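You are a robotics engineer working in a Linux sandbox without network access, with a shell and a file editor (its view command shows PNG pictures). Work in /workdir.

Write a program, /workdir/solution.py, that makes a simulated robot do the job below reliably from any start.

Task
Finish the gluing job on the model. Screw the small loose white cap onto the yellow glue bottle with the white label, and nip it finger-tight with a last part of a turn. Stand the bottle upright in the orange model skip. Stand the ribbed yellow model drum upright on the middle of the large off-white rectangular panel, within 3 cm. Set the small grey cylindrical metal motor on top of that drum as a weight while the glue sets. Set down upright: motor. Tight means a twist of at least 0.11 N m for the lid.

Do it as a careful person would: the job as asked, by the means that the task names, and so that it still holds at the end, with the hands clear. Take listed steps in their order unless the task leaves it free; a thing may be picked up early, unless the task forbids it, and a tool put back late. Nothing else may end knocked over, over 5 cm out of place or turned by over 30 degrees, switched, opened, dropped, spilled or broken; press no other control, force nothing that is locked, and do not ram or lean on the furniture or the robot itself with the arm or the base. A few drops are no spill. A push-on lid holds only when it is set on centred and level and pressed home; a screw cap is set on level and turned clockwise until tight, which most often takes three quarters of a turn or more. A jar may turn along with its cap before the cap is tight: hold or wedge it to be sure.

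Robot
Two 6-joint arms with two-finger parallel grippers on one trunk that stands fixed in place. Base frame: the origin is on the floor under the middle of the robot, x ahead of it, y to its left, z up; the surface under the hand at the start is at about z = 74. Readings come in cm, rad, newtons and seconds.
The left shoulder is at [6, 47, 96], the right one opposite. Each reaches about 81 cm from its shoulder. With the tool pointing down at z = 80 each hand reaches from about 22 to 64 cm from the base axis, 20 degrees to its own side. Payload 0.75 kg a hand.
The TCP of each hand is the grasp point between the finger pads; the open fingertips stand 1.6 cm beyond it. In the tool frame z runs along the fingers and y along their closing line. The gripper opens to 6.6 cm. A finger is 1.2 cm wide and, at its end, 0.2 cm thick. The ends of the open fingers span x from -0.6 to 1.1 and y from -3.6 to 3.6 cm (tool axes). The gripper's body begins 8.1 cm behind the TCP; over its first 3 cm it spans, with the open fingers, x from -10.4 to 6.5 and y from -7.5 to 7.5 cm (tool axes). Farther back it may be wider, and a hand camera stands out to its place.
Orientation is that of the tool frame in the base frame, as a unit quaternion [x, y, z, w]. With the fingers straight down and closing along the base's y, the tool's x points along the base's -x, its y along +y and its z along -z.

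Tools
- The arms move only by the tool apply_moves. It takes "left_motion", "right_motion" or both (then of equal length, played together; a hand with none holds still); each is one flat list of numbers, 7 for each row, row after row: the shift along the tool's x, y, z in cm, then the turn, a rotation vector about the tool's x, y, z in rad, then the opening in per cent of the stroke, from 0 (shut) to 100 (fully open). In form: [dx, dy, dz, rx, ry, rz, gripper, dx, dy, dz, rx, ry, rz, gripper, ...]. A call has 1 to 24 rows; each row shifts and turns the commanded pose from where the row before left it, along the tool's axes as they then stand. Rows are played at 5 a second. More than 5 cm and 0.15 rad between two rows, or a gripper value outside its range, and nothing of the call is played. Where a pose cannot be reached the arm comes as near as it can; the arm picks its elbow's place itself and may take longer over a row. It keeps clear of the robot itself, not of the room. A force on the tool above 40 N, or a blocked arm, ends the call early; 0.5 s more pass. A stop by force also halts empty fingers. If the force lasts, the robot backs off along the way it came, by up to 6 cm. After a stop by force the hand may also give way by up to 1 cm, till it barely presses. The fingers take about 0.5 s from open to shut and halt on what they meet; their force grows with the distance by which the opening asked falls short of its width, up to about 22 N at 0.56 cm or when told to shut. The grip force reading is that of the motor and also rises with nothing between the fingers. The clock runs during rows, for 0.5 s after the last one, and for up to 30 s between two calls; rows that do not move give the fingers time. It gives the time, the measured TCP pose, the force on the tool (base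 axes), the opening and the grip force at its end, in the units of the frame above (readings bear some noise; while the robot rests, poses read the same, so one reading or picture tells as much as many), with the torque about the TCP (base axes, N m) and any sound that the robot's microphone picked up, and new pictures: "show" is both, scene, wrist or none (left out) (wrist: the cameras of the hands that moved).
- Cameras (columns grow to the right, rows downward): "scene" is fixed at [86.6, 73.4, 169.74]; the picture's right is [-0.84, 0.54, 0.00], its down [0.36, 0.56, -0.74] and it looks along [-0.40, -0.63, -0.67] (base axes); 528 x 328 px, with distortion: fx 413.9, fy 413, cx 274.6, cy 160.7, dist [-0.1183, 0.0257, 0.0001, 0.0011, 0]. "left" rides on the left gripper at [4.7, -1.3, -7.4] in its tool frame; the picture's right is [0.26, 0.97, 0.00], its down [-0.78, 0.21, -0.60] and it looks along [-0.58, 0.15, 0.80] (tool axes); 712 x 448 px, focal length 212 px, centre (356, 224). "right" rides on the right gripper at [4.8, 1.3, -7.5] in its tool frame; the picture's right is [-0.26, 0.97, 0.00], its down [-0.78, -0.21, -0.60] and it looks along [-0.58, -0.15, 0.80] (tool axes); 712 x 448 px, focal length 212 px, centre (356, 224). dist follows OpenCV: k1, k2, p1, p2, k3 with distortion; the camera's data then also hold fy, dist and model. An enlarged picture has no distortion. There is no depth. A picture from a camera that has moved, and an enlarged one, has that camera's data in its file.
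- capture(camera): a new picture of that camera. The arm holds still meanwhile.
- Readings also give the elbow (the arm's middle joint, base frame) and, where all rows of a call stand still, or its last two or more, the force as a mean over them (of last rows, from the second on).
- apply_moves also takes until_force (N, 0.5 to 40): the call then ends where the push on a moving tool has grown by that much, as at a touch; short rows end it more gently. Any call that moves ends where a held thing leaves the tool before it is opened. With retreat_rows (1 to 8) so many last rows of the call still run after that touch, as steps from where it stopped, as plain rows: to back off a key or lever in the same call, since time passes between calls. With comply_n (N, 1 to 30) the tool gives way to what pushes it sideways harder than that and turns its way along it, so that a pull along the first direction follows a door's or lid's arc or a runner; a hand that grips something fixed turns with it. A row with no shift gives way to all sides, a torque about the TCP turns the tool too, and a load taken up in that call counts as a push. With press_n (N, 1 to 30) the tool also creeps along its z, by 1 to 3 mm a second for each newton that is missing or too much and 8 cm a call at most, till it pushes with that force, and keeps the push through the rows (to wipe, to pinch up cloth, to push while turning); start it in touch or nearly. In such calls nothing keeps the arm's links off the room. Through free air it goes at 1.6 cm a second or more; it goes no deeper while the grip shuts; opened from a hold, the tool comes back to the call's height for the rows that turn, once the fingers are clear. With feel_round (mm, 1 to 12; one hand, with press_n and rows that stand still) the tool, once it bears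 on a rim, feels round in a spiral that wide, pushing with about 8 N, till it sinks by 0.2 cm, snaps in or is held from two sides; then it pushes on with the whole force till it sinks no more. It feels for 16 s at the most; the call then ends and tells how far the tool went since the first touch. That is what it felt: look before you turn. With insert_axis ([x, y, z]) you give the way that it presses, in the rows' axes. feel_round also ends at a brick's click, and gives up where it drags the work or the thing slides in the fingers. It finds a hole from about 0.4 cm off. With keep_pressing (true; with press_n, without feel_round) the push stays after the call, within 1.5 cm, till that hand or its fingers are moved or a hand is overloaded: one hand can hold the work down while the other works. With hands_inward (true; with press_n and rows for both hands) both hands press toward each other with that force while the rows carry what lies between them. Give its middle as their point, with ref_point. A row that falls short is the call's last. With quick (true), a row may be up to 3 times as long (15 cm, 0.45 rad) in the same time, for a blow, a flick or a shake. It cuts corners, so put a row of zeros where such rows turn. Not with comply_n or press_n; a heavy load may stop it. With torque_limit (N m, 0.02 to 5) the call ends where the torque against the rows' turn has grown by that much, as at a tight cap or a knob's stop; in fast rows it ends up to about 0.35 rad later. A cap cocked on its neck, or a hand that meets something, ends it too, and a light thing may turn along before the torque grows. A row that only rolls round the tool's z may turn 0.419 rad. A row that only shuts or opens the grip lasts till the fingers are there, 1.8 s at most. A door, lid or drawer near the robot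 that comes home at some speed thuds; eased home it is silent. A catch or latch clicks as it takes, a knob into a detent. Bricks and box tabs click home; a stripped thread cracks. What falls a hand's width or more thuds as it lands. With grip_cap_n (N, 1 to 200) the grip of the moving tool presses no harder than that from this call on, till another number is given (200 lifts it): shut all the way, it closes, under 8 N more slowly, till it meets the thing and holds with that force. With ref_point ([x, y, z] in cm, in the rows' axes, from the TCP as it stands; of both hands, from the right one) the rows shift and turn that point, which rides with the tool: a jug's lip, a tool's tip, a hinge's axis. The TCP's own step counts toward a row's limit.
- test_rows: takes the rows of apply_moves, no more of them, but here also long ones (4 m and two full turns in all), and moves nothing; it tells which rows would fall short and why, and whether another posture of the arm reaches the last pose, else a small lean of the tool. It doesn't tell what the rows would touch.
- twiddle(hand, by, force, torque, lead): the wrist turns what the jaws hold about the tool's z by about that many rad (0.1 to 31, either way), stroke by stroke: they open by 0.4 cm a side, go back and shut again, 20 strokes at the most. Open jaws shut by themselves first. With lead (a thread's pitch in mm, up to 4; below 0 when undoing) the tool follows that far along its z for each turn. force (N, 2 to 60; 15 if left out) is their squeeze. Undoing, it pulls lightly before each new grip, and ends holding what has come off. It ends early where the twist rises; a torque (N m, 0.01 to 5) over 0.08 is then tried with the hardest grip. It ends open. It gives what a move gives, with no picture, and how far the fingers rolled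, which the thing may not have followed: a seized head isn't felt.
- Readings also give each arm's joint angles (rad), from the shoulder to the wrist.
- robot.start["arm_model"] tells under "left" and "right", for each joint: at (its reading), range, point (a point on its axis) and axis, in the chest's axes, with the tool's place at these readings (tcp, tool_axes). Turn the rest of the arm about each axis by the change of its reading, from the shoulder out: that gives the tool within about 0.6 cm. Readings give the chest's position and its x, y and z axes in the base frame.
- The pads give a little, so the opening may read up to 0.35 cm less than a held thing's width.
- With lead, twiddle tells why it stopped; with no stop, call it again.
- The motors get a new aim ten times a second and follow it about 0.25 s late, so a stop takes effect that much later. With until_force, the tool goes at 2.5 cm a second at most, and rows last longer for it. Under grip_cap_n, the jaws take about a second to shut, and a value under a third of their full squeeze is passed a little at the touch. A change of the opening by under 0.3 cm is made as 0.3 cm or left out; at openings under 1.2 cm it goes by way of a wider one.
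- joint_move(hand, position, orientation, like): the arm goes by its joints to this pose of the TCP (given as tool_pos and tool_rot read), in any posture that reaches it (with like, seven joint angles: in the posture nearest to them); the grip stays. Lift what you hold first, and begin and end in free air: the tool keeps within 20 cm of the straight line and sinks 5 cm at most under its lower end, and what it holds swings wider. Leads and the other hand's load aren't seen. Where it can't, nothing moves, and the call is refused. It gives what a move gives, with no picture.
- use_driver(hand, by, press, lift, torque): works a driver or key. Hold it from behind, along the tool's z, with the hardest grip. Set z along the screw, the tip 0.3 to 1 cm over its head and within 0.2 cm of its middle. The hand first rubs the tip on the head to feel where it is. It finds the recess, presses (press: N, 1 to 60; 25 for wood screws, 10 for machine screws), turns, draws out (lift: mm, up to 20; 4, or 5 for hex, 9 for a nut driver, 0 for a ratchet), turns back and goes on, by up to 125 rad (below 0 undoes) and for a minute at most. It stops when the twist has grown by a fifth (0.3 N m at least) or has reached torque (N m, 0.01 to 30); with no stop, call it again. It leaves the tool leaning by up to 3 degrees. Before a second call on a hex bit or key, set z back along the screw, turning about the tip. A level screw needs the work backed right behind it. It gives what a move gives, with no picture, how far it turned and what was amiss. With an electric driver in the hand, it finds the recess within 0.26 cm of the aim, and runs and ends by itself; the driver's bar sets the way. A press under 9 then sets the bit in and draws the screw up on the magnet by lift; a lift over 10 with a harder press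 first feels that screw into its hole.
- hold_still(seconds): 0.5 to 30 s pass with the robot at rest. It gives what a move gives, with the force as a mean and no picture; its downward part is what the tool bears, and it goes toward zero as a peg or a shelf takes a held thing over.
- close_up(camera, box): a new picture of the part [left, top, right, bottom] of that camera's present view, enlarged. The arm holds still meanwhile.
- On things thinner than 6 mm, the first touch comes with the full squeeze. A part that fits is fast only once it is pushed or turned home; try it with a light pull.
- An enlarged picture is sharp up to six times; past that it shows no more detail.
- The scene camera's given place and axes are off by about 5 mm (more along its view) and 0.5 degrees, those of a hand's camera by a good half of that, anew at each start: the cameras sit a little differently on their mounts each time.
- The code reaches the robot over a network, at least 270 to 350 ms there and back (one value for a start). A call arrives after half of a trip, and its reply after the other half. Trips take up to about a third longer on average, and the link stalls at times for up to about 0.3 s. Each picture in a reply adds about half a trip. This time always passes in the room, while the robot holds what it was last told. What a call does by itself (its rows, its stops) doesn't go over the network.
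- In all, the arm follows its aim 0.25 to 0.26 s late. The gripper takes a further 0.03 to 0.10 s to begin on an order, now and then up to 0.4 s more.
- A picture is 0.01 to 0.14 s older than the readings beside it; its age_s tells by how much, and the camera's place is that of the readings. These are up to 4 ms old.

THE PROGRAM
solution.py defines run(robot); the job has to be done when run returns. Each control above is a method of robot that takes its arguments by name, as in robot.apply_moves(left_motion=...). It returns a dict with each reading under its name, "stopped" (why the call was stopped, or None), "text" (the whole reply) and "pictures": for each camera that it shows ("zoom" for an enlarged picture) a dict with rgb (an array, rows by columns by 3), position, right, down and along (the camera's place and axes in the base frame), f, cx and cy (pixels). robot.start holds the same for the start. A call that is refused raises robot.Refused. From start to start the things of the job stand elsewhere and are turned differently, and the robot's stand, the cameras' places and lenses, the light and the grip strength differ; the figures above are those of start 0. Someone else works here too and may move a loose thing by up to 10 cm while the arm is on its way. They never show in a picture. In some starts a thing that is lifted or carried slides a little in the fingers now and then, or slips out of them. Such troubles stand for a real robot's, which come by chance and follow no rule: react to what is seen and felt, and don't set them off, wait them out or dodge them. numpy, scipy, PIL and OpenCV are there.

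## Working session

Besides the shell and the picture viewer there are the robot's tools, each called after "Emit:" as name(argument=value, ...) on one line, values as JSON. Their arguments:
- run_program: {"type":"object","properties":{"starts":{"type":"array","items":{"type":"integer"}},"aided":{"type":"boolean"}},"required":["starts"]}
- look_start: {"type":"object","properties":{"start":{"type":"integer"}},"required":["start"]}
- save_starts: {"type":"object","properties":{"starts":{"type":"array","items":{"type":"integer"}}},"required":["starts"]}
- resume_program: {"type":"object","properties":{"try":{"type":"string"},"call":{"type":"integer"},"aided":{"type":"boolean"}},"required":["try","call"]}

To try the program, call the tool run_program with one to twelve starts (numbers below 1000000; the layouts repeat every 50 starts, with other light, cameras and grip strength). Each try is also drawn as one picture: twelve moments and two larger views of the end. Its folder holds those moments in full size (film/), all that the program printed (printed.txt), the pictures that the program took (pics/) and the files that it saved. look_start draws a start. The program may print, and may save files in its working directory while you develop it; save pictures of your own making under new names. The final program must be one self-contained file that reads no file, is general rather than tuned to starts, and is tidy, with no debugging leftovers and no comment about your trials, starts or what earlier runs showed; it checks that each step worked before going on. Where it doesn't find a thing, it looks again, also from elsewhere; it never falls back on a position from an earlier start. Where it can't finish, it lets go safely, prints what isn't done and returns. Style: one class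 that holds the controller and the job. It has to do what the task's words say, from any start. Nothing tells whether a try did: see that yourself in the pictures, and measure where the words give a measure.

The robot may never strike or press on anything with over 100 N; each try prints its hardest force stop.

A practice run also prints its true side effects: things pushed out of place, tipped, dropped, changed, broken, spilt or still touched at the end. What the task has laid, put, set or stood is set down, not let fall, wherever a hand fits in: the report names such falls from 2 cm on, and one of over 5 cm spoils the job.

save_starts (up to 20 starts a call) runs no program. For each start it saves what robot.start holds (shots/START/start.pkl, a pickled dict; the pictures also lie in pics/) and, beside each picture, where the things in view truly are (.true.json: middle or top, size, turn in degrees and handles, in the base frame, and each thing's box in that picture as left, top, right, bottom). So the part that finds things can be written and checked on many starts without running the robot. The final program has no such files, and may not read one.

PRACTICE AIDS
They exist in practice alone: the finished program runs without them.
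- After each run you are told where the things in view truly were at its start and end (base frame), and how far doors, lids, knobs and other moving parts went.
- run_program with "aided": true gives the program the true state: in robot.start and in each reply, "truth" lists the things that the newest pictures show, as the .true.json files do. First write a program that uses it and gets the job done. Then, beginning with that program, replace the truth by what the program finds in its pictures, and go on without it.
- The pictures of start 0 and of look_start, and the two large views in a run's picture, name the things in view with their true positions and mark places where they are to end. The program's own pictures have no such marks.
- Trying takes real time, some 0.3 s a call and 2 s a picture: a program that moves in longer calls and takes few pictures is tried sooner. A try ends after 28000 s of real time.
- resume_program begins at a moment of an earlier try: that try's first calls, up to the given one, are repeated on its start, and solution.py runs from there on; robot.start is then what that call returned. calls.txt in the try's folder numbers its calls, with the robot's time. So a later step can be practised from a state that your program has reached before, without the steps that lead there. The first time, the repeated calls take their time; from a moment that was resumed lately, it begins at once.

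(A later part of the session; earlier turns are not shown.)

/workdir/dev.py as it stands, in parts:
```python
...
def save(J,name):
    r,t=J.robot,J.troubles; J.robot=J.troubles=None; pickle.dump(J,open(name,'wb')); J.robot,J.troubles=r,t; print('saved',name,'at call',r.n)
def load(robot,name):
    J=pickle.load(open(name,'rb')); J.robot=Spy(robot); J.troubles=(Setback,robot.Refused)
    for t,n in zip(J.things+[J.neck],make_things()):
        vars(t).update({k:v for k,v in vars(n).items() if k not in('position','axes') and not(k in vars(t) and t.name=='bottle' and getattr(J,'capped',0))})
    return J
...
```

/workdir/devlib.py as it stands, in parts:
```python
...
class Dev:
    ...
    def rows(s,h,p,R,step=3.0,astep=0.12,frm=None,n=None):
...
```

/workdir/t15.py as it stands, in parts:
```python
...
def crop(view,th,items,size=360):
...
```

Emit:
run_program(starts=[120,121,122,123,124,125,126,127,128,129])

```text
start 120: the program ran to its end; ended at 412 s after 211 calls; force stops 0; side effects: none; picture: runs/054_start120/film.png
truly, at the start (base frame, cm): glue bottle middle [31.0, -14.0, 78.9], turned -82.0 degrees; model skip middle [53.0, -24.5, 76.3], turned 0.0 degrees; yellow model drum middle [42.3, -17.2, 77.1], turned -128.0 degrees; spare floor panel middle [28.3, 12.4, 74.4], turned 12.0 degrees; drive motor middle [30.9, -5.6, 76.8], turned -28.0 degrees; lid middle [44.0, -3.0, 74.8], turned -90.0 degrees; stray screw middle [48.0, 10.5, 74.2], turned -35.0 degrees; spare wheel middle [52.0, -49.5, 75.1], turned -90.0 degrees; model timber middle [58.5, -38.8, 74.7], turned -85.0 degrees; paint brush middle [61.4, 4.1, 74.5], turned 5.0 degrees; model timber middle [61.0, -32.5, 74.7], turned -104.0 degrees; model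 timber middle [60.0, -41.0, 74.7], turned -86.0 degrees; paint stirrer middle [64.1, 8.4, 74.4], turned -10.0 degrees; yellow duster middle [62.3, -9.4, 74.0], its own corners [[52.3, 1.0, 74.1], [51.7, -18.8, 74.1], [71.6, -19.4, 74.2], [72.2, 0.3, 74.1]], 100% lying open; cup of nuts middle [65.5, -23.5, 77.0], turned -90.0 degrees; model pallet middle [62.5, -50.5, 74.5], turned -99.0 degrees
truly, at the end (base frame, cm): glue bottle middle [52.9, -24.5, 79.3], turned -109.0 degrees; model skip middle [53.0, -24.5, 76.3], turned 0.0 degrees; yellow model drum middle [28.3, 12.6, 77.9], turned -97.0 degrees; spare floor panel middle [28.3, 12.4, 74.4], turned 11.0 degrees; drive motor middle [28.3, 12.5, 83.9], turned -21.0 degrees; lid middle [52.9, -24.5, 83.7], turned -122.0 degrees; stray screw middle [48.2, -30.7, 74.2], turned -106.0 degrees; loading ramp middle [52.0, 42.7, 74.6], turned -90.0 degrees; spare wheel middle [52.0, -49.5, 75.1], turned -90.0 degrees; near cab door middle [22.5, -79.5, 89.9], turned to 0.0 degrees (shut 0.0, open 80.0); model timber middle [58.5, -38.8, 74.7], turned -85.0 degrees; green battery middle [53.0, -60.0, 75.0], turned -86.0 degrees; model timber middle [60.0, -41.0, 74.7], turned -86.0 degrees; far cab door middle [39.9, -79.5, 89.9], turned to 0.0 degrees (shut 0.0, open 80.0)
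truly, parts that move: near cab door turns from 0 (shut) to 80 (open) degrees: 0 at the start, 0 to 0 on the way, 0 at the end; far cab door turns from 0 (shut) to 80 (open) degrees: 0 at the start, 0 to 0 on the way, 0 at the end

start 121: the program ran to its end; ended at 516 s after 297 calls; force stops 0; side effects: none; picture: runs/054_start121/film.png
truly, at the start (base frame, cm): glue bottle middle [38.6, 6.2, 78.9], turned -170.0 degrees; model skip middle [45.5, -16.3, 76.3], turned 99.0 degrees; yellow model drum middle [26.2, -23.5, 77.1], turned -172.0 degrees; spare floor panel middle [32.5, 20.1, 74.4], turned -11.0 degrees; drive motor middle [27.8, -9.4, 76.8], turned -41.0 degrees; lid middle [44.0, 2.0, 74.8], turned -90.0 degrees; stray screw middle [48.0, 15.5, 74.2], turned -35.0 degrees; stray screw middle [49.1, -38.1, 74.2], turned 20.0 degrees; model timber middle [61.0, -27.5, 74.7], turned -104.0 degrees; model timber middle [58.5, -33.8, 74.7], turned -85.0 degrees; paint brush middle [61.4, 9.1, 74.5], turned 5.0 degrees; cup of nuts middle [65.5, -18.5, 77.0], turned -90.0 degrees; model timber middle [60.0, -36.0, 74.7], turned -86.0 degrees; spare wheel middle [52.0, -44.5, 75.1], turned -90.0 degrees; yellow duster middle [62.3, -4.4, 74.0], its own corners [[52.3, 6.0, 74.1], [51.7, -13.8, 74.1], [71.6, -14.4, 74.2], [72.2, 5.3, 74.1]], 100% lying open; paint stirrer middle [64.1, 13.4, 74.4], turned -10.0 degrees
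truly, at the end (base frame, cm): glue bottle middle [45.8, -16.4, 79.3], turned 146.0 degrees; model skip middle [45.5, -16.3, 76.3], turned 99.0 degrees; yellow model drum middle [32.8, 20.0, 77.9], turned -124.0 degrees; spare floor panel middle [32.5, 20.1, 74.4], turned -11.0 degrees; drive motor middle [32.8, 20.0, 83.9], turned 12.0 degrees; stray screw middle [46.4, 34.3, 74.2], turned -111.0 degrees; lid middle [45.8, -16.4, 83.7], turned 77.0 degrees; near cab door middle [22.5, -74.5, 89.9], turned to 0.0 degrees (shut 0.0, open 80.0); spare wheel middle [52.0, -44.5, 75.1], turned -90.0 degrees; loading ramp middle [52.0, 47.7, 74.6], turned -90.0 degrees; far cab door middle [39.9, -74.5, 89.9], turned to 0.0 degrees (shut 0.0, open 80.0); green battery middle [53.0, -55.0, 75.0], turned -86.0 degrees; model timber middle [58.5, -33.8, 74.7], turned -85.0 degrees; stray screw middle [48.0, 15.5, 74.2], turned -35.0 degrees; truck front wheels middle [31.2, -76.5, 78.3], turned to -0.0 degrees (shut 0.0, open 360.0); model timber middle [60.0, -36.0, 74.7], turned -86.0 degrees
truly, parts that move: near cab door turns from 0 (shut) to 80 (open) degrees: 0 at the start, 0 to 0 on the way, 0 at the end; far cab door turns from 0 (shut) to 80 (open) degrees: 0 at the start, 0 to 0 on the way, 0 at the end; truck front wheels turns from 0 (shut) to 360 (open) degrees: -0 at the start, -0 to -0 on the way, -0 at the end

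start 122: the program ran to its end; ended at 572 s after 318 calls; force stops 0; side effects: none; picture: runs/054_start122/film.png
truly, at the start (base frame, cm): glue bottle middle [46.9, -5.3, 78.9], turned 14.0 degrees; model skip middle [58.0, -19.5, 76.3], turned 0.0 degrees; yellow model drum middle [30.3, -15.0, 77.1], turned -72.0 degrees; spare floor panel middle [41.0, 22.4, 74.4], turned 66.0 degrees; drive motor middle [39.7, -5.5, 76.8], turned -29.0 degrees; lid middle [49.0, 2.0, 74.8], turned -90.0 degrees
truly, at the end (base frame, cm): glue bottle middle [58.4, -19.4, 79.3], turned -7.0 degrees; model skip middle [58.0, -19.5, 76.3], turned 0.0 degrees; yellow model drum middle [40.9, 29.0, 77.9], turned 15.0 degrees; spare floor panel middle [40.7, 28.9, 74.4], turned 66.0 degrees; drive motor middle [40.9, 28.9, 83.9], turned 1.0 degrees; near cab door middle [27.5, -74.5, 89.9], turned to 0.0 degrees (shut 0.0, open 80.0); far cab door middle [44.9, -74.5, 89.9], turned to 0.0 degrees (shut 0.0, open 80.0); spare wheel middle [57.0, -44.5, 75.1], turned -90.0 degrees; stray screw middle [53.2, -25.7, 74.2], turned -106.0 degrees; loading ramp middle [57.0, 47.7, 74.6], turned -90.0 degrees; lid middle [58.4, -19.4, 83.7], turned 106.0 degrees; truck front wheels middle [36.2, -76.5, 78.3], turned to -0.0 degrees (shut 0.0, open 360.0); model truck middle [36.2, -95.7, 88.5], turned -90.0 degrees
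truly, parts that move: near cab door turns from 0 (shut) to 80 (open) degrees: 0 at the start, 0 to 0 on the way, 0 at the end; far cab door turns from 0 (shut) to 80 (open) degrees: 0 at the start, 0 to 0 on the way, 0 at the end; truck front wheels turns from 0 (shut) to 360 (open) degrees: -0 at the start, -0 to -0 on the way, -0 at the end; drill switch turns from 0 (shut) to 24 (open) degrees: -0 at the start, -0 to -0 on the way, -0 at the end
Setback: the panel has been moved

start 123: the program ran to its end; ended at 474 s after 281 calls; force stops 0; side effects: none; picture: runs/054_start123/film.png
truly, at the start (base frame, cm): glue bottle middle [40.7, 3.4, 78.9], turned 85.0 degrees; model skip middle [63.0, -14.5, 76.3], turned 0.0 degrees; yellow model drum middle [44.0, -23.2, 77.1], turned -37.0 degrees; spare floor panel middle [45.6, 25.3, 74.4], turned 88.0 degrees; drive motor middle [32.4, 4.0, 76.8], turned -179.0 degrees; lid middle [54.0, 7.0, 74.8], turned -90.0 degrees
truly, at the end (base frame, cm): glue bottle middle [63.3, -14.3, 79.3], turned 59.0 degrees; model skip middle [63.0, -14.5, 76.3], turned 0.0 degrees; yellow model drum middle [45.4, 25.3, 77.9], turned 11.0 degrees; spare floor panel middle [45.6, 25.3, 74.4], turned 88.0 degrees; drive motor middle [45.5, 25.3, 83.9], turned -149.0 degrees; near cab door middle [32.5, -69.5, 89.9], turned to 0.0 degrees (shut 0.0, open 80.0); far cab door middle [49.9, -69.5, 89.9], turned to 0.0 degrees (shut 0.0, open 80.0); truck front wheels middle [41.2, -71.5, 78.3], turned to -0.0 degrees (shut 0.0, open 360.0); model truck middle [41.2, -90.7, 88.5], turned -90.0 degrees; stray screw middle [59.1, -33.1, 74.2], turned 20.0 degrees
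truly, parts that move: near cab door turns from 0 (shut) to 80 (open) degrees: 0 at the start, 0 to 0 on the way, 0 at the end; far cab door turns from 0 (shut) to 80 (open) degrees: 0 at the start, 0 to 0 on the way, 0 at the end; truck front wheels turns from 0 (shut) to 360 (open) degrees: -0 at the start, -0 to -0 on the way, -0 at the end
Setback: the drum is not where it was

start 124: the program ran to its end; ended at 511 s after 289 calls; force stops 0; side effects: none; picture: runs/054_start124/film.png
truly, at the start (base frame, cm): glue bottle middle [30.6, -12.8, 78.9], turned 72.0 degrees; model skip middle [46.5, -17.0, 76.3], turned -100.0 degrees; yellow model drum middle [32.8, -27.0, 77.1], turned 55.0 degrees; spare floor panel middle [37.6, 24.5, 74.4], turned -162.0 degrees; drive motor middle [24.2, -8.1, 76.8], turned -166.0 degrees; lid middle [44.0, 2.0, 74.8], turned -90.0 degrees; yellow duster middle [62.3, -4.4, 74.0], its own corners [[52.3, 6.0, 74.1], [51.7, -13.8, 74.1], [71.6, -14.4, 74.2], [72.2, 5.3, 74.1]], 100% lying open; paint brush middle [61.4, 9.1, 74.5], turned 5.0 degrees; stray screw middle [49.1, -38.1, 74.2], turned 20.0 degrees; paint stirrer middle [64.1, 13.4, 74.4], turned -10.0 degrees; model timber middle [58.5, -33.8, 74.7], turned -85.0 degrees; model timber middle [61.0, -27.5, 74.7], turned -104.0 degrees; spare wheel middle [52.0, -44.5, 75.1], turned -90.0 degrees; model timber middle [60.0, -36.0, 74.7], turned -86.0 degrees; cup of nuts middle [65.5, -18.5, 77.0], turned -90.0 degrees
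truly, at the end (base frame, cm): glue bottle middle [46.6, -17.2, 79.3], turned 51.0 degrees; model skip middle [46.5, -17.0, 76.3], turned -100.0 degrees; yellow model drum middle [37.8, 24.4, 77.9], turned 101.0 degrees; spare floor panel middle [37.6, 24.5, 74.4], turned -162.0 degrees; drive motor middle [37.7, 24.4, 83.9], turned -40.0 degrees; stray screw middle [46.4, 34.3, 74.2], turned -111.0 degrees; lid middle [46.6, -17.2, 83.7], turned -67.0 degrees; spare wheel middle [52.0, -44.5, 75.1], turned -90.0 degrees; loading ramp middle [52.0, 47.7, 74.6], turned -90.0 degrees; far cab door middle [39.9, -74.5, 89.9], turned to 0.0 degrees (shut 0.0, open 80.0); green battery middle [53.0, -55.0, 75.0], turned -86.0 degrees; stray screw middle [48.0, 15.5, 74.2], turned -35.0 degrees; model timber middle [58.5, -33.8, 74.7], turned -85.0 degrees; truck front wheels middle [31.2, -76.5, 78.3], turned to -0.0 degrees (shut 0.0, open 360.0); model timber middle [60.0, -36.0, 74.7], turned -86.0 degrees; model truck middle [31.2, -95.7, 88.5], turned -90.0 degrees
truly, parts that move: far cab door turns from 0 (shut) to 80 (open) degrees: 0 at the start, 0 to 0 on the way, 0 at the end; truck front wheels turns from 0 (shut) to 360 (open) degrees: -0 at the start, -0 to -0 on the way, -0 at the end; near cab door turns from 0 (shut) to 80 (open) degrees: 0 at the start, 0 to 0 on the way, 0 at the end
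Setback: the drum has been moved

start 125: the program ran to its end; ended at 597 s after 365 calls; force stops 0; side effects: none; picture: runs/054_start125/film.png
truly, at the start (base frame, cm): glue bottle middle [47.5, -4.1, 78.9], turned 136.0 degrees; model skip middle [63.0, -19.5, 76.3], turned 0.0 degrees; yellow model drum middle [39.7, -9.8, 77.1], turned 130.0 degrees; spare floor panel middle [46.3, 17.9, 74.4], turned -53.0 degrees; drive motor middle [35.5, -0.5, 76.8], turned -56.0 degrees; lid middle [54.0, 2.0, 74.8], turned -90.0 degrees
truly, at the end (base frame, cm): glue bottle middle [62.9, -19.4, 79.3], turned 160.0 degrees; model skip middle [63.0, -19.5, 76.3], turned 0.0 degrees; yellow model drum middle [46.5, 17.7, 77.9], turned 164.0 degrees; spare floor panel middle [46.3, 17.9, 74.4], turned -53.0 degrees; drive motor middle [46.4, 17.9, 83.9], turned -33.0 degrees; near cab door middle [32.5, -74.5, 89.9], turned to 0.0 degrees (shut 0.0, open 80.0); stray screw middle [56.4, 34.3, 74.2], turned -111.0 degrees; stray screw middle [59.1, -38.1, 74.2], turned 20.0 degrees
truly, parts that move: near cab door turns from 0 (shut) to 80 (open) degrees: 0 at the start, 0 to 0 on the way, 0 at the end; far cab door turns from 0 (shut) to 80 (open) degrees: 0 at the start, 0 to 0 on the way, 0 at the end; truck front wheels turns from 0 (shut) to 360 (open) degrees: -0 at the start, -0 to -0 on the way, -0 at the end
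Setback: the drum has been moved

start 126: the program ran to its end; ended at 501 s after 301 calls; force stops 0; side effects: none; picture: runs/054_start126/film.png
truly, at the start (base frame, cm): glue bottle middle [45.8, -9.2, 78.9], turned 0.0 degrees; model skip middle [63.0, -24.5, 76.3], turned 0.0 degrees; yellow model drum middle [39.1, -30.6, 77.1], turned -164.0 degrees; spare floor panel middle [50.0, 15.6, 74.4], turned 75.0 degrees; drive motor middle [37.4, 4.8, 76.8], turned -140.0 degrees; lid middle [54.0, -3.0, 74.8], turned -90.0 degrees; spare wheel middle [62.0, -49.5, 75.1], turned -90.0 degrees; model timber middle [68.5, -38.8, 74.7], turned -85.0 degrees; model timber middle [70.0, -41.0, 74.7], turned -86.0 degrees
truly, at the end (base frame, cm): glue bottle middle [63.0, -24.3, 79.3], turned -9.0 degrees; model skip middle [63.0, -24.5, 76.3], turned 0.0 degrees; yellow model drum middle [50.1, 15.4, 77.9], turned -115.0 degrees; spare floor panel middle [50.0, 15.6, 74.4], turned 75.0 degrees; drive motor middle [50.1, 15.4, 83.9], turned -122.0 degrees; near cab door middle [32.5, -79.5, 89.9], turned to 0.0 degrees (shut 0.0, open 80.0); stray screw middle [56.4, 29.3, 74.2], turned -111.0 degrees; stray screw middle [58.2, -30.7, 74.2], turned -106.0 degrees; lid middle [63.0, -24.3, 83.7], turned -62.0 degrees
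truly, parts that move: near cab door turns from 0 (shut) to 80 (open) degrees: 0 at the start, 0 to 0 on the way, 0 at the end
Setback: the bottle has slid in the fingers
Setback: the right arm stopped: stopped in row 3 (right hand): the held thing left the tool; the commanded pose is now the measured one

start 127: the program ran to its end; ended at 494 s after 298 calls; force stops 0; side effects: none; picture: runs/054_start127/film.png
truly, at the start (base frame, cm): glue bottle middle [49.6, -7.3, 78.9], turned -58.0 degrees; model skip middle [63.0, -19.5, 76.3], turned 0.0 degrees; yellow model drum middle [52.1, -17.0, 77.1], turned 143.0 degrees; spare floor panel middle [45.5, 12.8, 74.4], turned 168.0 degrees; drive motor middle [42.5, -10.3, 76.8], turned 16.0 degrees; lid middle [54.0, 2.0, 74.8], turned -90.0 degrees; spare wheel middle [62.0, -44.5, 75.1], turned -90.0 degrees
truly, at the end (base frame, cm): glue bottle middle [63.2, -19.3, 79.3], turned -67.0 degrees; model skip middle [63.0, -19.5, 76.3], turned 0.0 degrees; yellow model drum middle [45.7, 12.7, 77.9], turned -172.0 degrees; spare floor panel middle [45.5, 12.8, 74.4], turned 168.0 degrees; drive motor middle [45.7, 12.5, 83.9], turned 34.0 degrees; near cab door middle [32.5, -74.5, 89.9], turned to 0.0 degrees (shut 0.0, open 80.0); far cab door middle [49.9, -74.5, 89.9], turned to 0.0 degrees (shut 0.0, open 80.0); stray screw middle [59.1, -38.1, 74.2], turned 20.0 degrees
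truly, parts that move: near cab door turns from 0 (shut) to 80 (open) degrees: 0 at the start, 0 to 0 on the way, 0 at the end; far cab door turns from 0 (shut) to 80 (open) degrees: 0 at the start, 0 to 0 on the way, 0 at the end
Setback: the drum is not where it was

start 128: the program ran to its end; ended at 616 s after 368 calls; force stops 0; side effects: none; picture: runs/054_start128/film.png
truly, at the start (base frame, cm): glue bottle middle [46.9, -16.3, 78.9], turned 84.0 degrees; model skip middle [58.0, -19.5, 76.3], turned 0.0 degrees; yellow model drum middle [47.5, -22.7, 77.1], turned -81.0 degrees; spare floor panel middle [43.1, 19.4, 74.4], turned 66.0 degrees; drive motor middle [46.9, -4.1, 76.8], turned 121.0 degrees; lid middle [49.0, 2.0, 74.8], turned -90.0 degrees; spare wheel middle [57.0, -44.5, 75.1], turned -90.0 degrees; model timber middle [63.5, -33.8, 74.7], turned -85.0 degrees; model timber middle [65.0, -36.0, 74.7], turned -86.0 degrees; model timber middle [66.0, -27.5, 74.7], turned -104.0 degrees; green battery middle [58.0, -55.0, 75.0], turned -86.0 degrees; model pallet middle [67.5, -45.5, 74.5], turned -99.0 degrees; far cab door middle [44.9, -74.5, 89.9], turned to 0.0 degrees (shut 0.0, open 80.0); cup of nuts middle [70.5, -18.5, 77.0], turned -90.0 degrees; paint brush middle [66.4, 9.1, 74.5], turned 5.0 degrees; near cab door middle [27.5, -74.5, 89.9], turned to 0.0 degrees (shut 0.0, open 80.0)
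truly, at the end (base frame, cm): glue bottle middle [57.8, -19.5, 79.3], turned 56.0 degrees; model skip middle [58.0, -19.5, 76.3], turned 0.0 degrees; yellow model drum middle [43.1, 19.5, 77.9], turned -28.0 degrees; spare floor panel middle [43.1, 19.4, 74.4], turned 66.0 degrees; drive motor middle [43.0, 19.5, 83.9], turned 135.0 degrees; near cab door middle [27.5, -74.5, 89.9], turned to 0.0 degrees (shut 0.0, open 80.0); stray screw middle [51.4, 34.3, 74.2], turned -111.0 degrees; stray screw middle [53.2, -25.7, 74.2], turned -106.0 degrees; spare wheel middle [57.0, -44.5, 75.1], turned -90.0 degrees; far cab door middle [44.9, -74.5, 89.9], turned to 0.0 degrees (shut 0.0, open 80.0); loading ramp middle [57.0, 47.7, 74.6], turned -90.0 degrees; lid middle [57.8, -19.5, 83.7], turned -113.0 degrees; truck front wheels middle [36.2, -76.5, 78.3], turned to -0.0 degrees (shut 0.0, open 360.0)
truly, parts that move: far cab door turns from 0 (shut) to 80 (open) degrees: 0 at the start, 0 to 0 on the way, 0 at the end; near cab door turns from 0 (shut) to 80 (open) degrees: 0 at the start, 0 to 0 on the way, 0 at the end; truck front wheels turns from 0 (shut) to 360 (open) degrees: -0 at the start, -0 to -0 on the way, -0 at the end
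Setback: the skip has been moved
Setback: the bottle has slid in the fingers

start 129: the program ran to its end; ended at 428 s after 246 calls; force stops 0; side effects: none; picture: runs/054_start129/film.png
truly, at the start (base frame, cm): glue bottle middle [45.3, -10.8, 78.9], turned -131.0 degrees; model skip middle [58.0, -19.5, 76.3], turned 0.0 degrees; yellow model drum middle [31.3, -13.0, 77.1], turned 116.0 degrees; spare floor panel middle [36.0, 15.5, 74.4], turned 31.0 degrees; drive motor middle [37.3, -2.7, 76.8], turned -173.0 degrees; lid middle [49.0, 2.0, 74.8], turned -90.0 degrees; stray screw middle [53.0, 15.5, 74.2], turned -35.0 degrees; stray screw middle [54.1, -38.1, 74.2], turned 20.0 degrees; spare wheel middle [57.0, -44.5, 75.1], turned -90.0 degrees; model timber middle [63.5, -33.8, 74.7], turned -85.0 degrees; model timber middle [66.0, -27.5, 74.7], turned -104.0 degrees; model timber middle [65.0, -36.0, 74.7], turned -86.0 degrees; cup of nuts middle [70.5, -18.5, 77.0], turned -90.0 degrees; paint brush middle [66.4, 9.1, 74.5], turned 5.0 degrees; model pallet middle [67.5, -45.5, 74.5], turned -99.0 degrees; green battery middle [58.0, -55.0, 75.0], turned -86.0 degrees
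truly, at the end (base frame, cm): glue bottle middle [57.9, -19.4, 79.3], turned -148.0 degrees; model skip middle [58.0, -19.5, 76.3], turned 0.0 degrees; yellow model drum middle [36.4, 15.2, 77.9], turned 136.0 degrees; spare floor panel middle [36.0, 15.5, 74.4], turned 31.0 degrees; drive motor middle [36.4, 15.2, 83.9], turned -162.0 degrees; near cab door middle [27.5, -74.5, 89.9], turned to 0.0 degrees (shut 0.0, open 80.0); stray screw middle [54.1, -38.1, 74.2], turned 20.0 degrees; stray screw middle [53.2, -25.7, 74.2], turned -106.0 degrees; far cab door middle [44.9, -74.5, 89.9], turned to 0.0 degrees (shut 0.0, open 80.0); loading ramp middle [57.0, 47.7, 74.6], turned -90.0 degrees; spare wheel middle [57.0, -44.5, 75.1], turned -90.0 degrees; lid middle [57.9, -19.4, 83.7], turned -106.0 degrees
truly, parts that move: far cab door turns from 0 (shut) to 80 (open) degrees: 0 at the start, 0 to 0 on the way, 0 at the end; truck front wheels turns from 0 (shut) to 360 (open) degrees: -0 at the start, -0 to -0 on the way, -0 at the end; near cab door turns from 0 (shut) to 80 (open) degrees: 0 at the start, 0 to 0 on the way, 0 at the end
```

```bash
cd /workdir && for d in runs/054_*; do echo "$d: $(cat $d/printed.txt | tr '\n' '|')"; done; ls runs/054_start123 runs/054_start123/film
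```

```text
runs/054_start120: 
runs/054_start121: 
runs/054_start122: Setback: the panel has been moved|
runs/054_start123: Setback: the drum is not where it was|
runs/054_start124: Setback: the drum has been moved|
runs/054_start125: Setback: the drum has been moved|
runs/054_start126: Setback: the bottle has slid in the fingers|Setback: the right arm stopped: stopped in row 3 (right hand): the held thing left the tool; the commanded pose is now the measured one|
runs/054_start127: Setback: the drum is not where it was|
runs/054_start128: Setback: the skip has been moved|Setback: the bottle has slid in the fingers|
runs/054_start129: 
runs/054_start123:
calls.txt
film
film.png
pics
printed.txt
solution.py

runs/054_start123/film:
00_0s.png
01_27s.png
02_72s.png
03_98s.png
04_116s.png
05_152s.png
06_179s.png
07_223s.png
08_266s.png
09_332s.png
10_391s.png
11_474s.png
```

View /workdir/runs/054_start123/film.png

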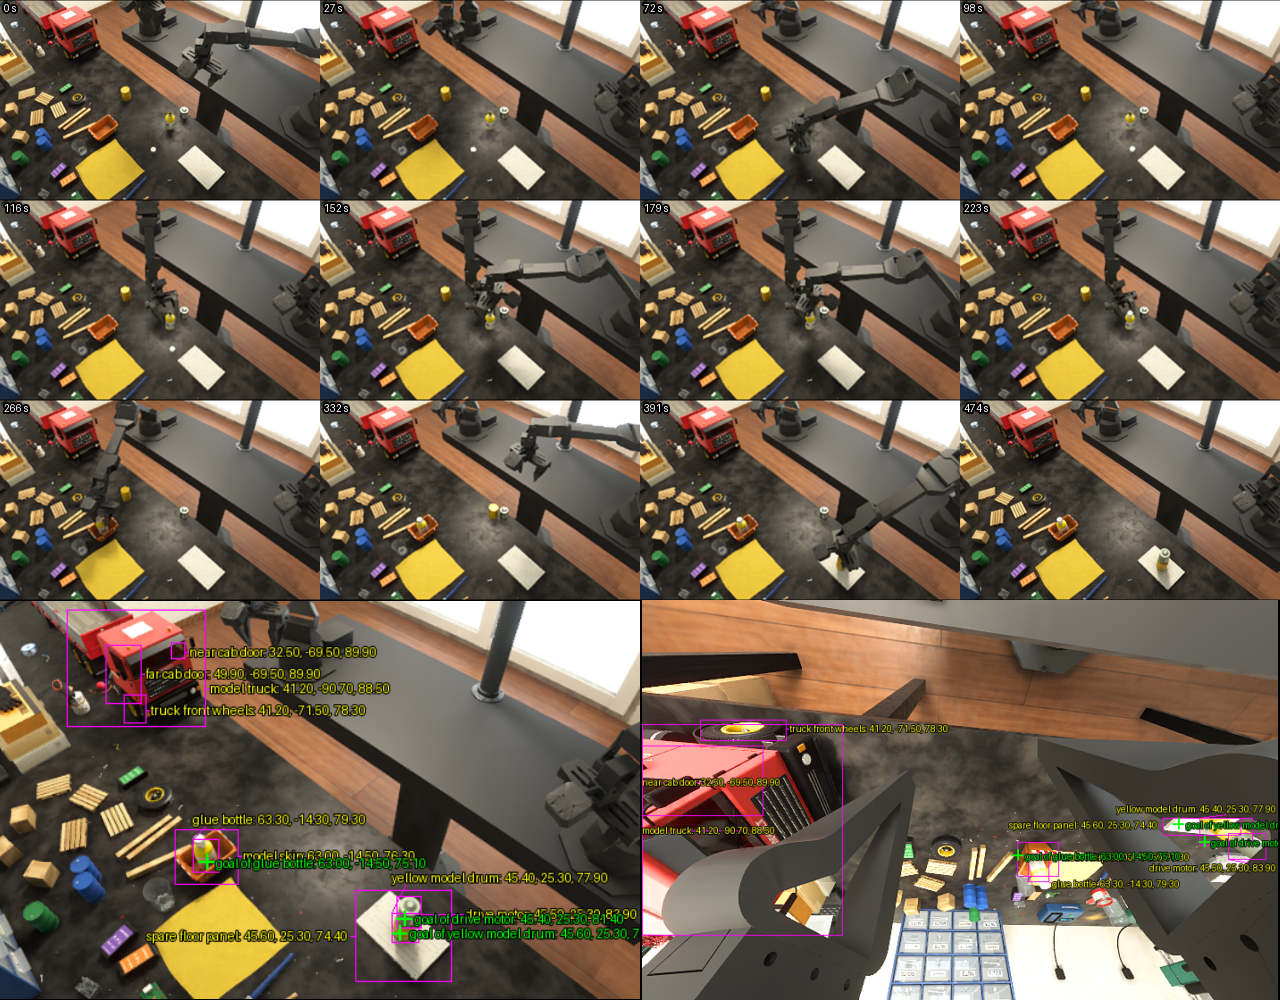

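```bash
cd /workdir && ls runs/054_start123/pics | tail -16; cat runs/054_start123/pics/$(ls runs/054_start123/pics | grep json | tail -1) | head -30
```

```text
310_right.json
310_right.png
312_right.json
312_right.png
314_zoom.json
314_zoom.png
315_zoom.json
315_zoom.png
316_zoom.json
316_zoom.png
317_zoom.json
317_zoom.png
318_zoom.json
318_zoom.png
319_zoom.json
319_zoom.png
{"position": [79.39, 40.97, 157.31], "right": [-0.7095, 0.7047, 0.0], "down": [0.5376, 0.5413, -0.6465], "along": [-0.4556, -0.4587, -0.7629], "f": 751.4, "cx": 206.9, "cy": -29.4, "age_s": 0.039}
```

```bash
cd /workdir && cat > endview.py <<'EOF'
import sys, glob, json, numpy as np
from PIL import Image, ImageDraw
# usage: endview.py out.png dir:x,y ...  -> crops of the last pictures round a place
out=sys.argv[1]; rows=[]
for a in sys.argv[2:]:
    d,xy=a.split(':'); P=np.array([*map(float,xy.split(',')),80.0])
    fs=sorted(glob.glob(d+'/pics/*.json'))[-12:]
    c=[]
    for f in fs:
        j=json.load(open(f)); im=Image.open(f[:-5]+'.png').convert('RGB')
        v=P-np.array(j['position']); z=v@np.array(j['along'])
        if z<=0: continue
        u=j['f']*(v@np.array(j['right']))/z+j['cx']; w=j['f']*(v@np.array(j['down']))/z+j['cy']
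        r=j['f']*9/z
        if r*0.6<u<im.width-r*0.6 and r*0.6<w<im.height-r*0.6:
            t=im.crop((int(u-r),int(w-r),int(u+r),int(w+r))).resize((200,200),Image.LANCZOS)
            ImageDraw.Draw(t).text((2,2),d[-8:]+' '+f.split('/')[-1][:-5],fill=(0,255,255))
            c.append((('zoom' in f), r, t))
    z=[x for x in c if x[0]]; h=[x for x in c if not x[0]]
    rows.append([x[2] for x in sorted(z,key=lambda x:-x[1])[:1]]+[x[2] for x in sorted(h,key=lambda x:-x[1])[:1]])
n=len(rows); cols=min(n,6); R=(n+cols-1)//cols
M=Image.new('RGB',(200*cols,400*R))
for i,r in enumerate(rows):
    for k,t in enumerate(r): M.paste(t,(200*(i%cols),400*(i//cols)+200*k))
M.save(out)
EOF
python endview.py v/end.png runs/054_start123:63.3,-14.3 runs/054_start125:62.9,-19.4 runs/054_start127:63.2,-19.3 runs/054_start126:63,-24.3
```

```text
(no output)
```

View /workdir/v/end.png

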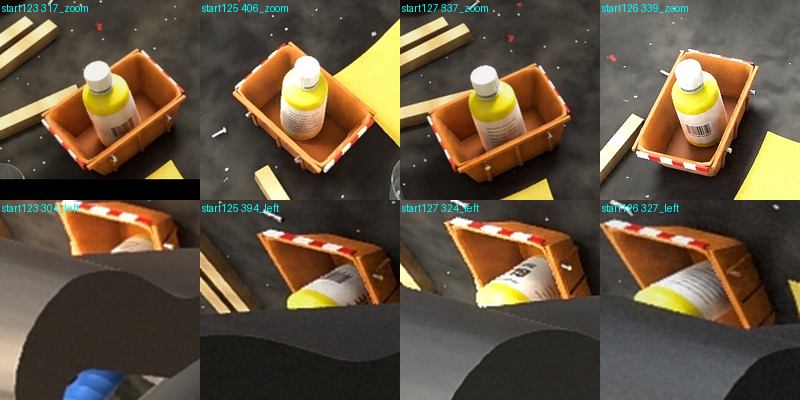

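```bash
cd /workdir && cat nips.py; cat dev.py | head -120; grep -n -i -E "roll|nip|twist" runs/053_start110/log.txt | head -60
```

```text
import glob,re,sys
for f in sorted(glob.glob(sys.argv[1]+'/log.txt')):
    L=[l for l in open(f) if l.startswith('    roll ')]
    P=[(float(re.search(r'roll (\S+)',l)[1]),'stop' in l,float(re.search(r' T (\S+)',l)[1]),float(re.search(r'\[\s*(\S+?)\.',l)[1]),float(re.search(r'grip (\S+)',l)[1])) for l in L]
    if P: print(f[5:-8],'g%.0f'%P[-1][4],' '.join(('S' if s else 'F' if a>1 else '')+'%d@%d'%(100*t,-c) for a,s,t,c,g in P if g>10))
import sys,pickle,time; sys.path.insert(0,'/workdir')
import job
from job import *
np.set_printoptions(precision=2,suppress=True,linewidth=170)
NAMES={'bottle':'glue bottle','cap':'lid','drum':'yellow model drum','motor':'drive motor','panel':'spare floor panel','skip':'model skip'}
LAST=[]
def dump_last(name='last.pkl'):
    pickle.dump(LAST,open(name,'wb')); a,f=LAST[-1]; print('last fit',a[1].name,a[2],f.position,f.score); overlay(a[0][0],[(a[1],f.position,f.axes)],'last.png')
class Spy:
    """passes calls on, keeps the truth and a log"""
    def __init__(s,robot):
        s.r=robot; s.start=robot.start; s.Refused=robot.Refused; s.truth={}; s.n=0; s.keep(robot.start)
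    def keep(s,r):
        for t in r.get('truth',None) or []:
            o=s.truth.get(t['name'])
            if o and t['name'] in NAMES.values() and (norm(np.subtract(o['centre'],t['centre']))>1 or abs(o['tilt']-t['tilt'])>4): print('      truth',s.n,t['name'],o['centre'],'>',t['centre'],'tilt',t['tilt'])
            s.truth[t['name']]=t
    def __getattr__(s,name):
        f=getattr(s.r,name)
        def g(**k):
            r=f(**k); s.n+=1; s.keep(r); s.last=r
            if r.get('stopped') or r.get('sound') or 'sound' in r['text']: print('      call',s.n,name,'STOP',r.get('stopped'),[l for l in r['text'].split('\n') if 'sound' in l or 'heard' in l])
            if 'press_n' in k: print('      call',s.n,'PRESS',k.get('feel_round'),'t',r['time_s'],[r[a+'_contact_force'] for a in('left','right')],{x:s.truth.get('lid',{}).get(x) for x in('foot_top_z','tilt')},' | '.join(l for l in r['text'].split('\n') if not l.startswith(('left_','right_','chest','time_s','truth')) and 'joints allow' not in l)[:300])
            return r
        return g
def overlay(v,items,name):
    im=v.rgb.copy(); k=2 if im.shape[1]<600 else 1.5
    im[v.clear==0]=im[v.clear==0]//2+np.array([0,0,40],np.uint8)
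    im=cv2.resize(im,None,fx=k,fy=k,interpolation=cv2.INTER_CUBIC)
    for th,pos,ax in items:
        pts,n=outline(v,th,pos,ax,120)
        for p in (project(v,pos+pts@ax.T)+0.5)*k-0.5: cv2.circle(im,(int(round(p[0])),int(round(p[1]))),1,(255,0,255),-1)
    cv2.imwrite(name,im[...,::-1])
def where(J,arm): 
    p,a=J.pose(arm); return '%s %s z%s'%(arm.name,p,a[:,2])
def save(J,name):
    r,t=J.robot,J.troubles; J.robot=J.troubles=None; pickle.dump(J,open(name,'wb')); J.robot,J.troubles=r,t; print('saved',name,'at call',r.n)
def load(robot,name):
    J=pickle.load(open(name,'rb')); J.robot=Spy(robot); J.troubles=(Setback,robot.Refused)
    for t,n in zip(J.things+[J.neck],make_things()):
        vars(t).update({k:v for k,v in vars(n).items() if k not in('position','axes') and not(k in vars(t) and t.name=='bottle' and getattr(J,'capped',0))})
    return J
def trace(J,pics=True):
    """print what the looks give and save overlays"""
    R=J.robot; cls=type(J); st={'i':0}
    if getattr(cls,'_traced',False): return
    cls._traced=True
    look0=cls.look; reg0=job.register; fit0=job.fit_outline
    def look(self,arm):
        b=self.pose(arm); s=arm.seen_at; v=look0(self,arm); st['v']=v; st['i']+=1; st['items']=[]; a=self.pose(arm)
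        print('  look',st['i'],'call',self.robot.n,arm.name,a[0],'REG FAILED' if arm.seen_at is s else 'shift %s %.1fdeg'%(a[0]-b[0],np.degrees(norm(turn_vector(a[1]@b[1].T)))))
        return v
    ml0=cls.measure_load
    def measure_load(self,arm,view):
        l=arm.load.copy(); th=arm.held
        try: ml0(self,arm,view)
        finally:
            if pics: overlay(view,[(th,th.position,th.axes)],'o%02d_load.png'%st['i'])
        t=self.robot.truth.get(NAMES[th.name],{})
        print('    load',th.name,arm.load,'d',arm.load-l,'tilt',np.degrees(np.cross(UP,th.axes[:,2]))[:2],'z %.2f'%th.position[2],'true',t.get('foot_top_z'),t.get('tilt'),'score %.2f'%st['fit'].score,'w',arm.width,'all',[round(float(f.score),2) for a,f in LAST[-6:] if a[1] is th and a[0][0] is view])
    def fit_outline(*a):
        st['fit']=fit0(*a); LAST[:]=LAST[-5:]+[(a,st['fit'])]; return st['fit']
    job.fit_outline=fit_outline
    w0=cls.watch
    def watch(self,arm,*needed):
        old={t.name:t.position.copy() for t in self.loose_things() if t.position is not None}; m=None
        try: m=w0(self,arm,*needed)
        finally:
            if pics: overlay(st['v'],[(t,t.position,t.axes) for t in self.things if t.position is not None],'o%02d.png'%st['i'])
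            for t in self.loose_things():
                if t.name in old and norm(t.position-old[t.name])>0: print('    seen',t.name,t.position,'d',(t.position-old[t.name])[:2],'true',self.robot.truth.get(NAMES[t.name],{}).get('centre'))
        return m
    fn0=cls.find_neck
    def find_neck(self,view,foot,*a):
        try: return fn0(self,view,foot,*a)
        finally:
            f=st['fit']; st['i']+=1; print('    neck call',self.robot.n,f.position,'d',f.position-foot,'score %.2f'%f.score,'cam',view.position)
            if pics: overlay(view,[(self.neck,f.position,f.axes)],'o%02d_neck.png'%st['i'])
    cls.find_neck=find_neck
    cls.look,cls.measure_load,cls.watch=look,measure_load,watch
def handpic(J,name,pts):
    v=J.scene_view(pts); im=cv2.resize(v.rgb,None,fx=2,fy=2,interpolation=cv2.INTER_CUBIC)
    for H in J.arms:
        p,a=J.pose(H)
        for b in hand_bodies(H.width): cv2.polylines(im,[cv2.convexHull((project(v,p+b@a.T)*2+.5).astype(np.int32))],True,(0,255,255))
    cv2.imwrite(name,im[...,::-1])

def tr(R,n):
    t=R.truth[NAMES[n]]; return '%s %s z%s yaw %s tilt %s %s'%(n,t['centre'][:2],t['foot_top_z'],t['yaw'],t['tilt'],{k:v for k,v in t.items() if k not in('name','centre','size','yaw','tilt','foot_top_z','box')} or '')
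def say(r): print('   >>',' | '.join(l for l in r['text'].split('\n') if not l.startswith(('left_','right_','chest','time_s','truth')))[:500])
def devrun(robot,pics=False,J=None):
    import io,contextlib,traceback
    R=Spy(robot) if J is None else J.robot; J=J or GluingJob(R); trace(J,pics); cls=type(J); brief=[]; tot=np.zeros(2)
    def wrapm(name,sv=False):
        f=getattr(cls,name)
        def g(self,*a,**k):
            if sv: save(self,'J%03d.pkl'%self.robot.n)
            d=' '.join(getattr(x,'name','') for x in a); print('==',name,d,'call',self.robot.n,'t',self.reading['time_s'])
            if name=='transfer':
                p=a[1]; s='%s %s l%d c%.1f %s>%s'%(a[0].name,p.take.arm.name[0],np.degrees(p.take.lean),p.cost,a[0].position[:2].round(),a[2]()[:2].round()); print('  ',s); brief.append(s)
            try: r=f(self,*a,**k)
            except (Setback,self.robot.Refused) as e:
                if not getattr(e,'seen',0):
                    e.seen=1; brief.append('!! %s @%d: %s'%(name,self.robot.n,e)); print(brief[-1]); traceback.print_exc(file=sys.stdout)
                    pickle.dump(LAST,open('last%03d.pkl'%self.robot.n,'wb'))
                raise
            if name in('set_cap_on','take_stock','stand_up','lay_down'): brief.append('%s@%d'%(name+(' '+d if name=='stand_up' else ''),self.robot.n))
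            if name=='tighten': brief.append('tighten@%d cap%d bottle%d T%.2f'%(self.robot.n,*tot,self.twist(a[0].arm)))
            return r
        setattr(cls,name,g)
    for n in('cap_bottle','deliver','take_stock','stand_up'): wrapm(n,True)
    for n in('transfer','hold_bottle','pick_up','carry','set_down','set_cap_on','tighten','put_aside','make_room','lay_down'): wrapm(n)
    roll0=cls.roll
    def roll(self,arm,angle,step,**k):
        def rel(): T=self.robot.truth; return np.array([T['lid']['yaw']-T['glue bottle']['yaw'],T['glue bottle']['yaw']]) if 'lid' in T and 'glue bottle' in T else np.zeros(2)
        b=rel(); r=roll0(self,arm,angle,step,**k); tot[:]+=(rel()-b+180)%360-180
        if angle>0: print('    roll %.2f'%angle,'stop' if r else '','T',self.twist(arm),tot,'q6 %.2f'%arm.q[5],'grip',self.reading[arm.name+'_grip_force'],'tip',self.pose(arm)[0]-self.bottle.position-FINGERTIP*UP)
        return r
    cls.roll=roll
    with open('log.txt','w') as f, contextlib.redirect_stdout(f):
83:    roll 0.00  T 0.08 [0. 0.] q6 1.35 grip 0.2 tip [ 0.18 -0.07  9.07]
84:    roll 1.20  T 0.09 [-69.   0.] q6 2.55 grip 33.5 tip [ 0.13 -0.13  9.  ]
85:    roll 1.20  T 0.04 [-137.    0.] q6 2.55 grip 33.5 tip [ 0.09 -0.09  8.9 ]
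86:    roll 1.20  T 0.14 [-205.    0.] q6 2.54 grip 32.8 tip [ 0.03 -0.08  9.09]
88:    roll 1.20 stop T -0.27 [-267.    0.] q6 2.44 grip 32.7 tip [ 0.09 -0.04  8.99]
89:    roll 0.04  T 0.24 [-268.    0.] q6 1.36 grip 33.2 tip [0.21 0.09 9.23]
90:    roll 0.04  T 0.42 [-269.    0.] q6 1.39 grip 33.5 tip [0.21 0.09 9.23]
```

```bash
cd /workdir; head -5 runs/054_start120/calls.txt; grep -n torque runs/054_start120/calls.txt | head
```

```text
1 3.7 s apply_moves
2 6.3 s apply_moves
3 9.7 s apply_moves
4 10.1 s capture
5 12.8 s apply_moves
```

```bash
cd /workdir && python nips.py 'runs/05[23]_*'; python nips.py 'runs/04[89]_*'
```

```text
052_start100 g33 F-2@68 F4@136 F7@204 F4@272 S-12@332 28@332 30@335 28@337 48@337
052_start101 g30 F8@68 F3@137 F10@205 F7@273 S2@340 24@340 47@340
052_start102 g31 F1@68 F-2@137 F-3@206 S-13@263 17@264 21@266 23@268 46@268
052_start103 g33 F0@68 F7@136 F1@205 S10@271 31@271 50@272
052_start104 g33 F4@69 F3@137 F10@205 F24@272 20@273 21@275 24@277 30@279 20@281 28@283 27@285 35@285
052_start105 g33 F8@68 F0@136 F4@204 S-21@264 25@265 23@267 31@269 46@271
052_start106 g33 F2@69 F0@137 F1@205 F5@274 S-20@329 22@329 25@331 31@333 28@335 28@337 40@338
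052_start107 g28 F5@69 F14@137 F4@205 S-19@265 21@265 24@267 36@269
052_start108 g28 F5@69 F-3@138 F-1@206 S-33@264 24@265 21@267 17@269 19@271 41@271
052_start109 g29 F6@68 F8@138 F2@207 F18@274 S-27@283 24@284 39@285
053_start110 g34 F9@69 F4@137 F14@205 S-27@267 24@268 42@269
053_start111 g23 F4@67 F3@135 F3@202 F17@269 S-28@283 16@283 13@283 22@284 31@284 44@284
053_start112 g32 F1@68 F16@137 F10@205 F22@272 S-30@277 31@278 23@280 26@282 25@284 53@285
053_start113 g24 F1@69 F0@137 F9@205 S-30@264 24@265 21@267 20@269 28@271 30@271 31@271 44@271
053_start114 g30 F8@68 F0@137 F10@205 S-20@264 32@264 33@266
053_start115 g33 F2@69 F2@136 F3@205 F23@273 30@274 39@274
053_start116 g30 F14@69 F-1@137 F6@205 S-32@266 32@267 32@269 38@270
053_start117 g28 F4@68 F9@137 F5@205 F5@273 S-26@336 23@337 28@338 31@339 40@339
053_start118 g25 F3@68 F0@137 F14@204 S-21@264 25@265 22@267 27@269 33@269
053_start119 g32 F3@68 F2@136 F10@204 S-12@262 21@263 22@265 24@267 25@269 41@270
048_start70 g33 F5@68 F7@135 F1@203 S-21@267 21@268 50@269
048_start71 g21 F10@67 F-1@135 F1@203 F13@271 S-22@284 25@285 45@285
048_start72 g31 F3@69 F0@137 F3@205 S-17@265 19@265 21@266 46@267
048_start73 g20 F4@68 F8@136 F6@204 F6@272 F20@340 S-28@348 21@349 28@351 35@353
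048_start74 g33 F2@68 F-2@136 F0@204 F15@272 S-20@332 25@333 25@335 24@337 31@338 32@338 16@338 22@338 38@338
048_start75 g33 F5@68 F-2@136 F2@204 F-1@273 S-18@332 15@333 14@335 28@337 25@338 53@338
048_start76 g32 F11@69 F16@137 F3@206 F11@274 S-19@336 35@336
048_start77 g20 F9@68 F11@135 F0@204 F19@271 S-20@283 28@284 35@285
048_start78 g29 F7@69 F2@137 F10@205 F20@273 S-24@281 22@282 23@284 23@286 35@287
048_start79 g32 F8@69 F7@137 F6@205 F24@273 19@273 27@275 30@277 23@280 27@281 25@283 41@285
049_start80 g33 F6@67 F8@136 F9@205 S-23@267 28@268 26@270 43@271
049_start81 g33 F12@68 F11@137 F12@205 F25@273 18@274 20@276 19@278 20@280 22@282 23@284 42@286
049_start82 g27 F7@69 F3@137 F11@205 S-18@269 24@269 47@270
049_start83 g20 F1@66 F2@134 F-2@202 F20@269 S-24@283 27@284 39@284
049_start84 g27 F7@69 F8@136 F5@204 S-17@269 27@270 28@272 39@272
049_start85 g33 F4@68 F-3@136 F10@205 S-11@270 31@270 57@270
049_start86 g33 F7@70 F8@139 F10@207 F6@275 S-19@339 38@340
049_start87 g31 F8@68 F5@136 F10@204 F0@272 F7@340 S5@407 31@407 40@408
049_start88 g33 F6@68 F2@136 F3@204 S10@271 34@271
049_start89 g33 F7@69 F0@137 F4@206 S12@273 24@274 24@276 48@276
```

```bash
cd /workdir && ls runs/053_start114/*.pkl runs/052_start107/*.pkl runs/052_start104/*.pkl runs/048_start77/*.pkl; grep -n "== " runs/053_start114/log.txt | head -12;  grep -n "== " runs/052_start107/log.txt | head -12; grep -n "== " runs/048_start77/log.txt | head -12; sed -n 120,140p dev.py
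```

```text
runs/048_start77/J022.pkl
runs/048_start77/J044.pkl
runs/048_start77/J074.pkl
runs/048_start77/J096.pkl
runs/048_start77/J178.pkl
runs/048_start77/J206.pkl
runs/048_start77/J233.pkl
runs/048_start77/J256.pkl
runs/048_start77/J285.pkl
runs/048_start77/last074.pkl
runs/052_start104/J022.pkl
runs/052_start104/J048.pkl
runs/052_start104/J131.pkl
runs/052_start104/J152.pkl
runs/052_start104/J183.pkl
runs/052_start104/J205.pkl
runs/052_start107/J022.pkl
runs/052_start107/J045.pkl
runs/052_start107/J122.pkl
runs/052_start107/J145.pkl
runs/052_start107/J150.pkl
runs/052_start107/J172.pkl
runs/052_start107/J200.pkl
runs/052_start107/J211.pkl
runs/052_start107/J246.pkl
runs/052_start107/J270.pkl
runs/052_start107/last150.pkl
runs/052_start107/last211.pkl
runs/053_start114/J022.pkl
runs/053_start114/J042.pkl
runs/053_start114/J066.pkl
runs/053_start114/J140.pkl
runs/053_start114/J166.pkl
runs/053_start114/J190.pkl
runs/053_start114/J214.pkl
runs/053_start114/J235.pkl
2:== cap_bottle  call 22 t 36.0
3:== transfer bottle   call 22 t 36.0
5:== pick_up bottle  call 22 t 36.0
13:== carry   call 31 t 79.2
20:== set_down   call 35 t 86.2
26:== cap_bottle  call 42 t 96.2
27:== transfer cap   call 42 t 96.2
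29:== pick_up cap  call 42 t 96.2
37:== carry   call 54 t 122.8
44:== set_down   call 58 t 129.0
51:== cap_bottle  call 66 t 139.6
52:== hold_bottle  call 68 t 145.6
2:== cap_bottle  call 22 t 35.5
3:== transfer cap   call 22 t 35.5
5:== pick_up cap  call 22 t 35.5
13:== carry   call 31 t 75.6
23:== set_down   call 37 t 85.6
30:== cap_bottle  call 45 t 96.1
31:== hold_bottle  call 47 t 102.4
36:== pick_up cap  call 61 t 127.2
44:== carry   bottle call 72 t 142.4
52:== set_cap_on  call 76 t 150.2
59:== tighten  call 79 t 157.1
69:== deliver bottle call 122 t 236.1
2:== cap_bottle  call 22 t 34.6
3:== transfer bottle   call 22 t 34.6
5:== pick_up bottle  call 22 t 34.6
13:== carry   call 32 t 74.7
20:== set_down   call 36 t 81.0
27:== cap_bottle  call 44 t 91.6
28:== transfer cap   call 44 t 91.6
30:== pick_up cap  call 46 t 102.8
38:== carry   call 60 t 121.7
48:== set_down   call 66 t 131.5
73:== take_stock  call 74 t 142.2
81:== cap_bottle  call 96 t 178.4
    with open('log.txt','w') as f, contextlib.redirect_stdout(f):
        try: J.run() if J.bench_map is None else J.work()
        except Exception as e: traceback.print_exc(file=f); brief.append('CRASH %r'%e); save(J,'crash.pkl')
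    print(' | '.join(brief)); print('open:',[w for w,_ in J.open_steps()])
```

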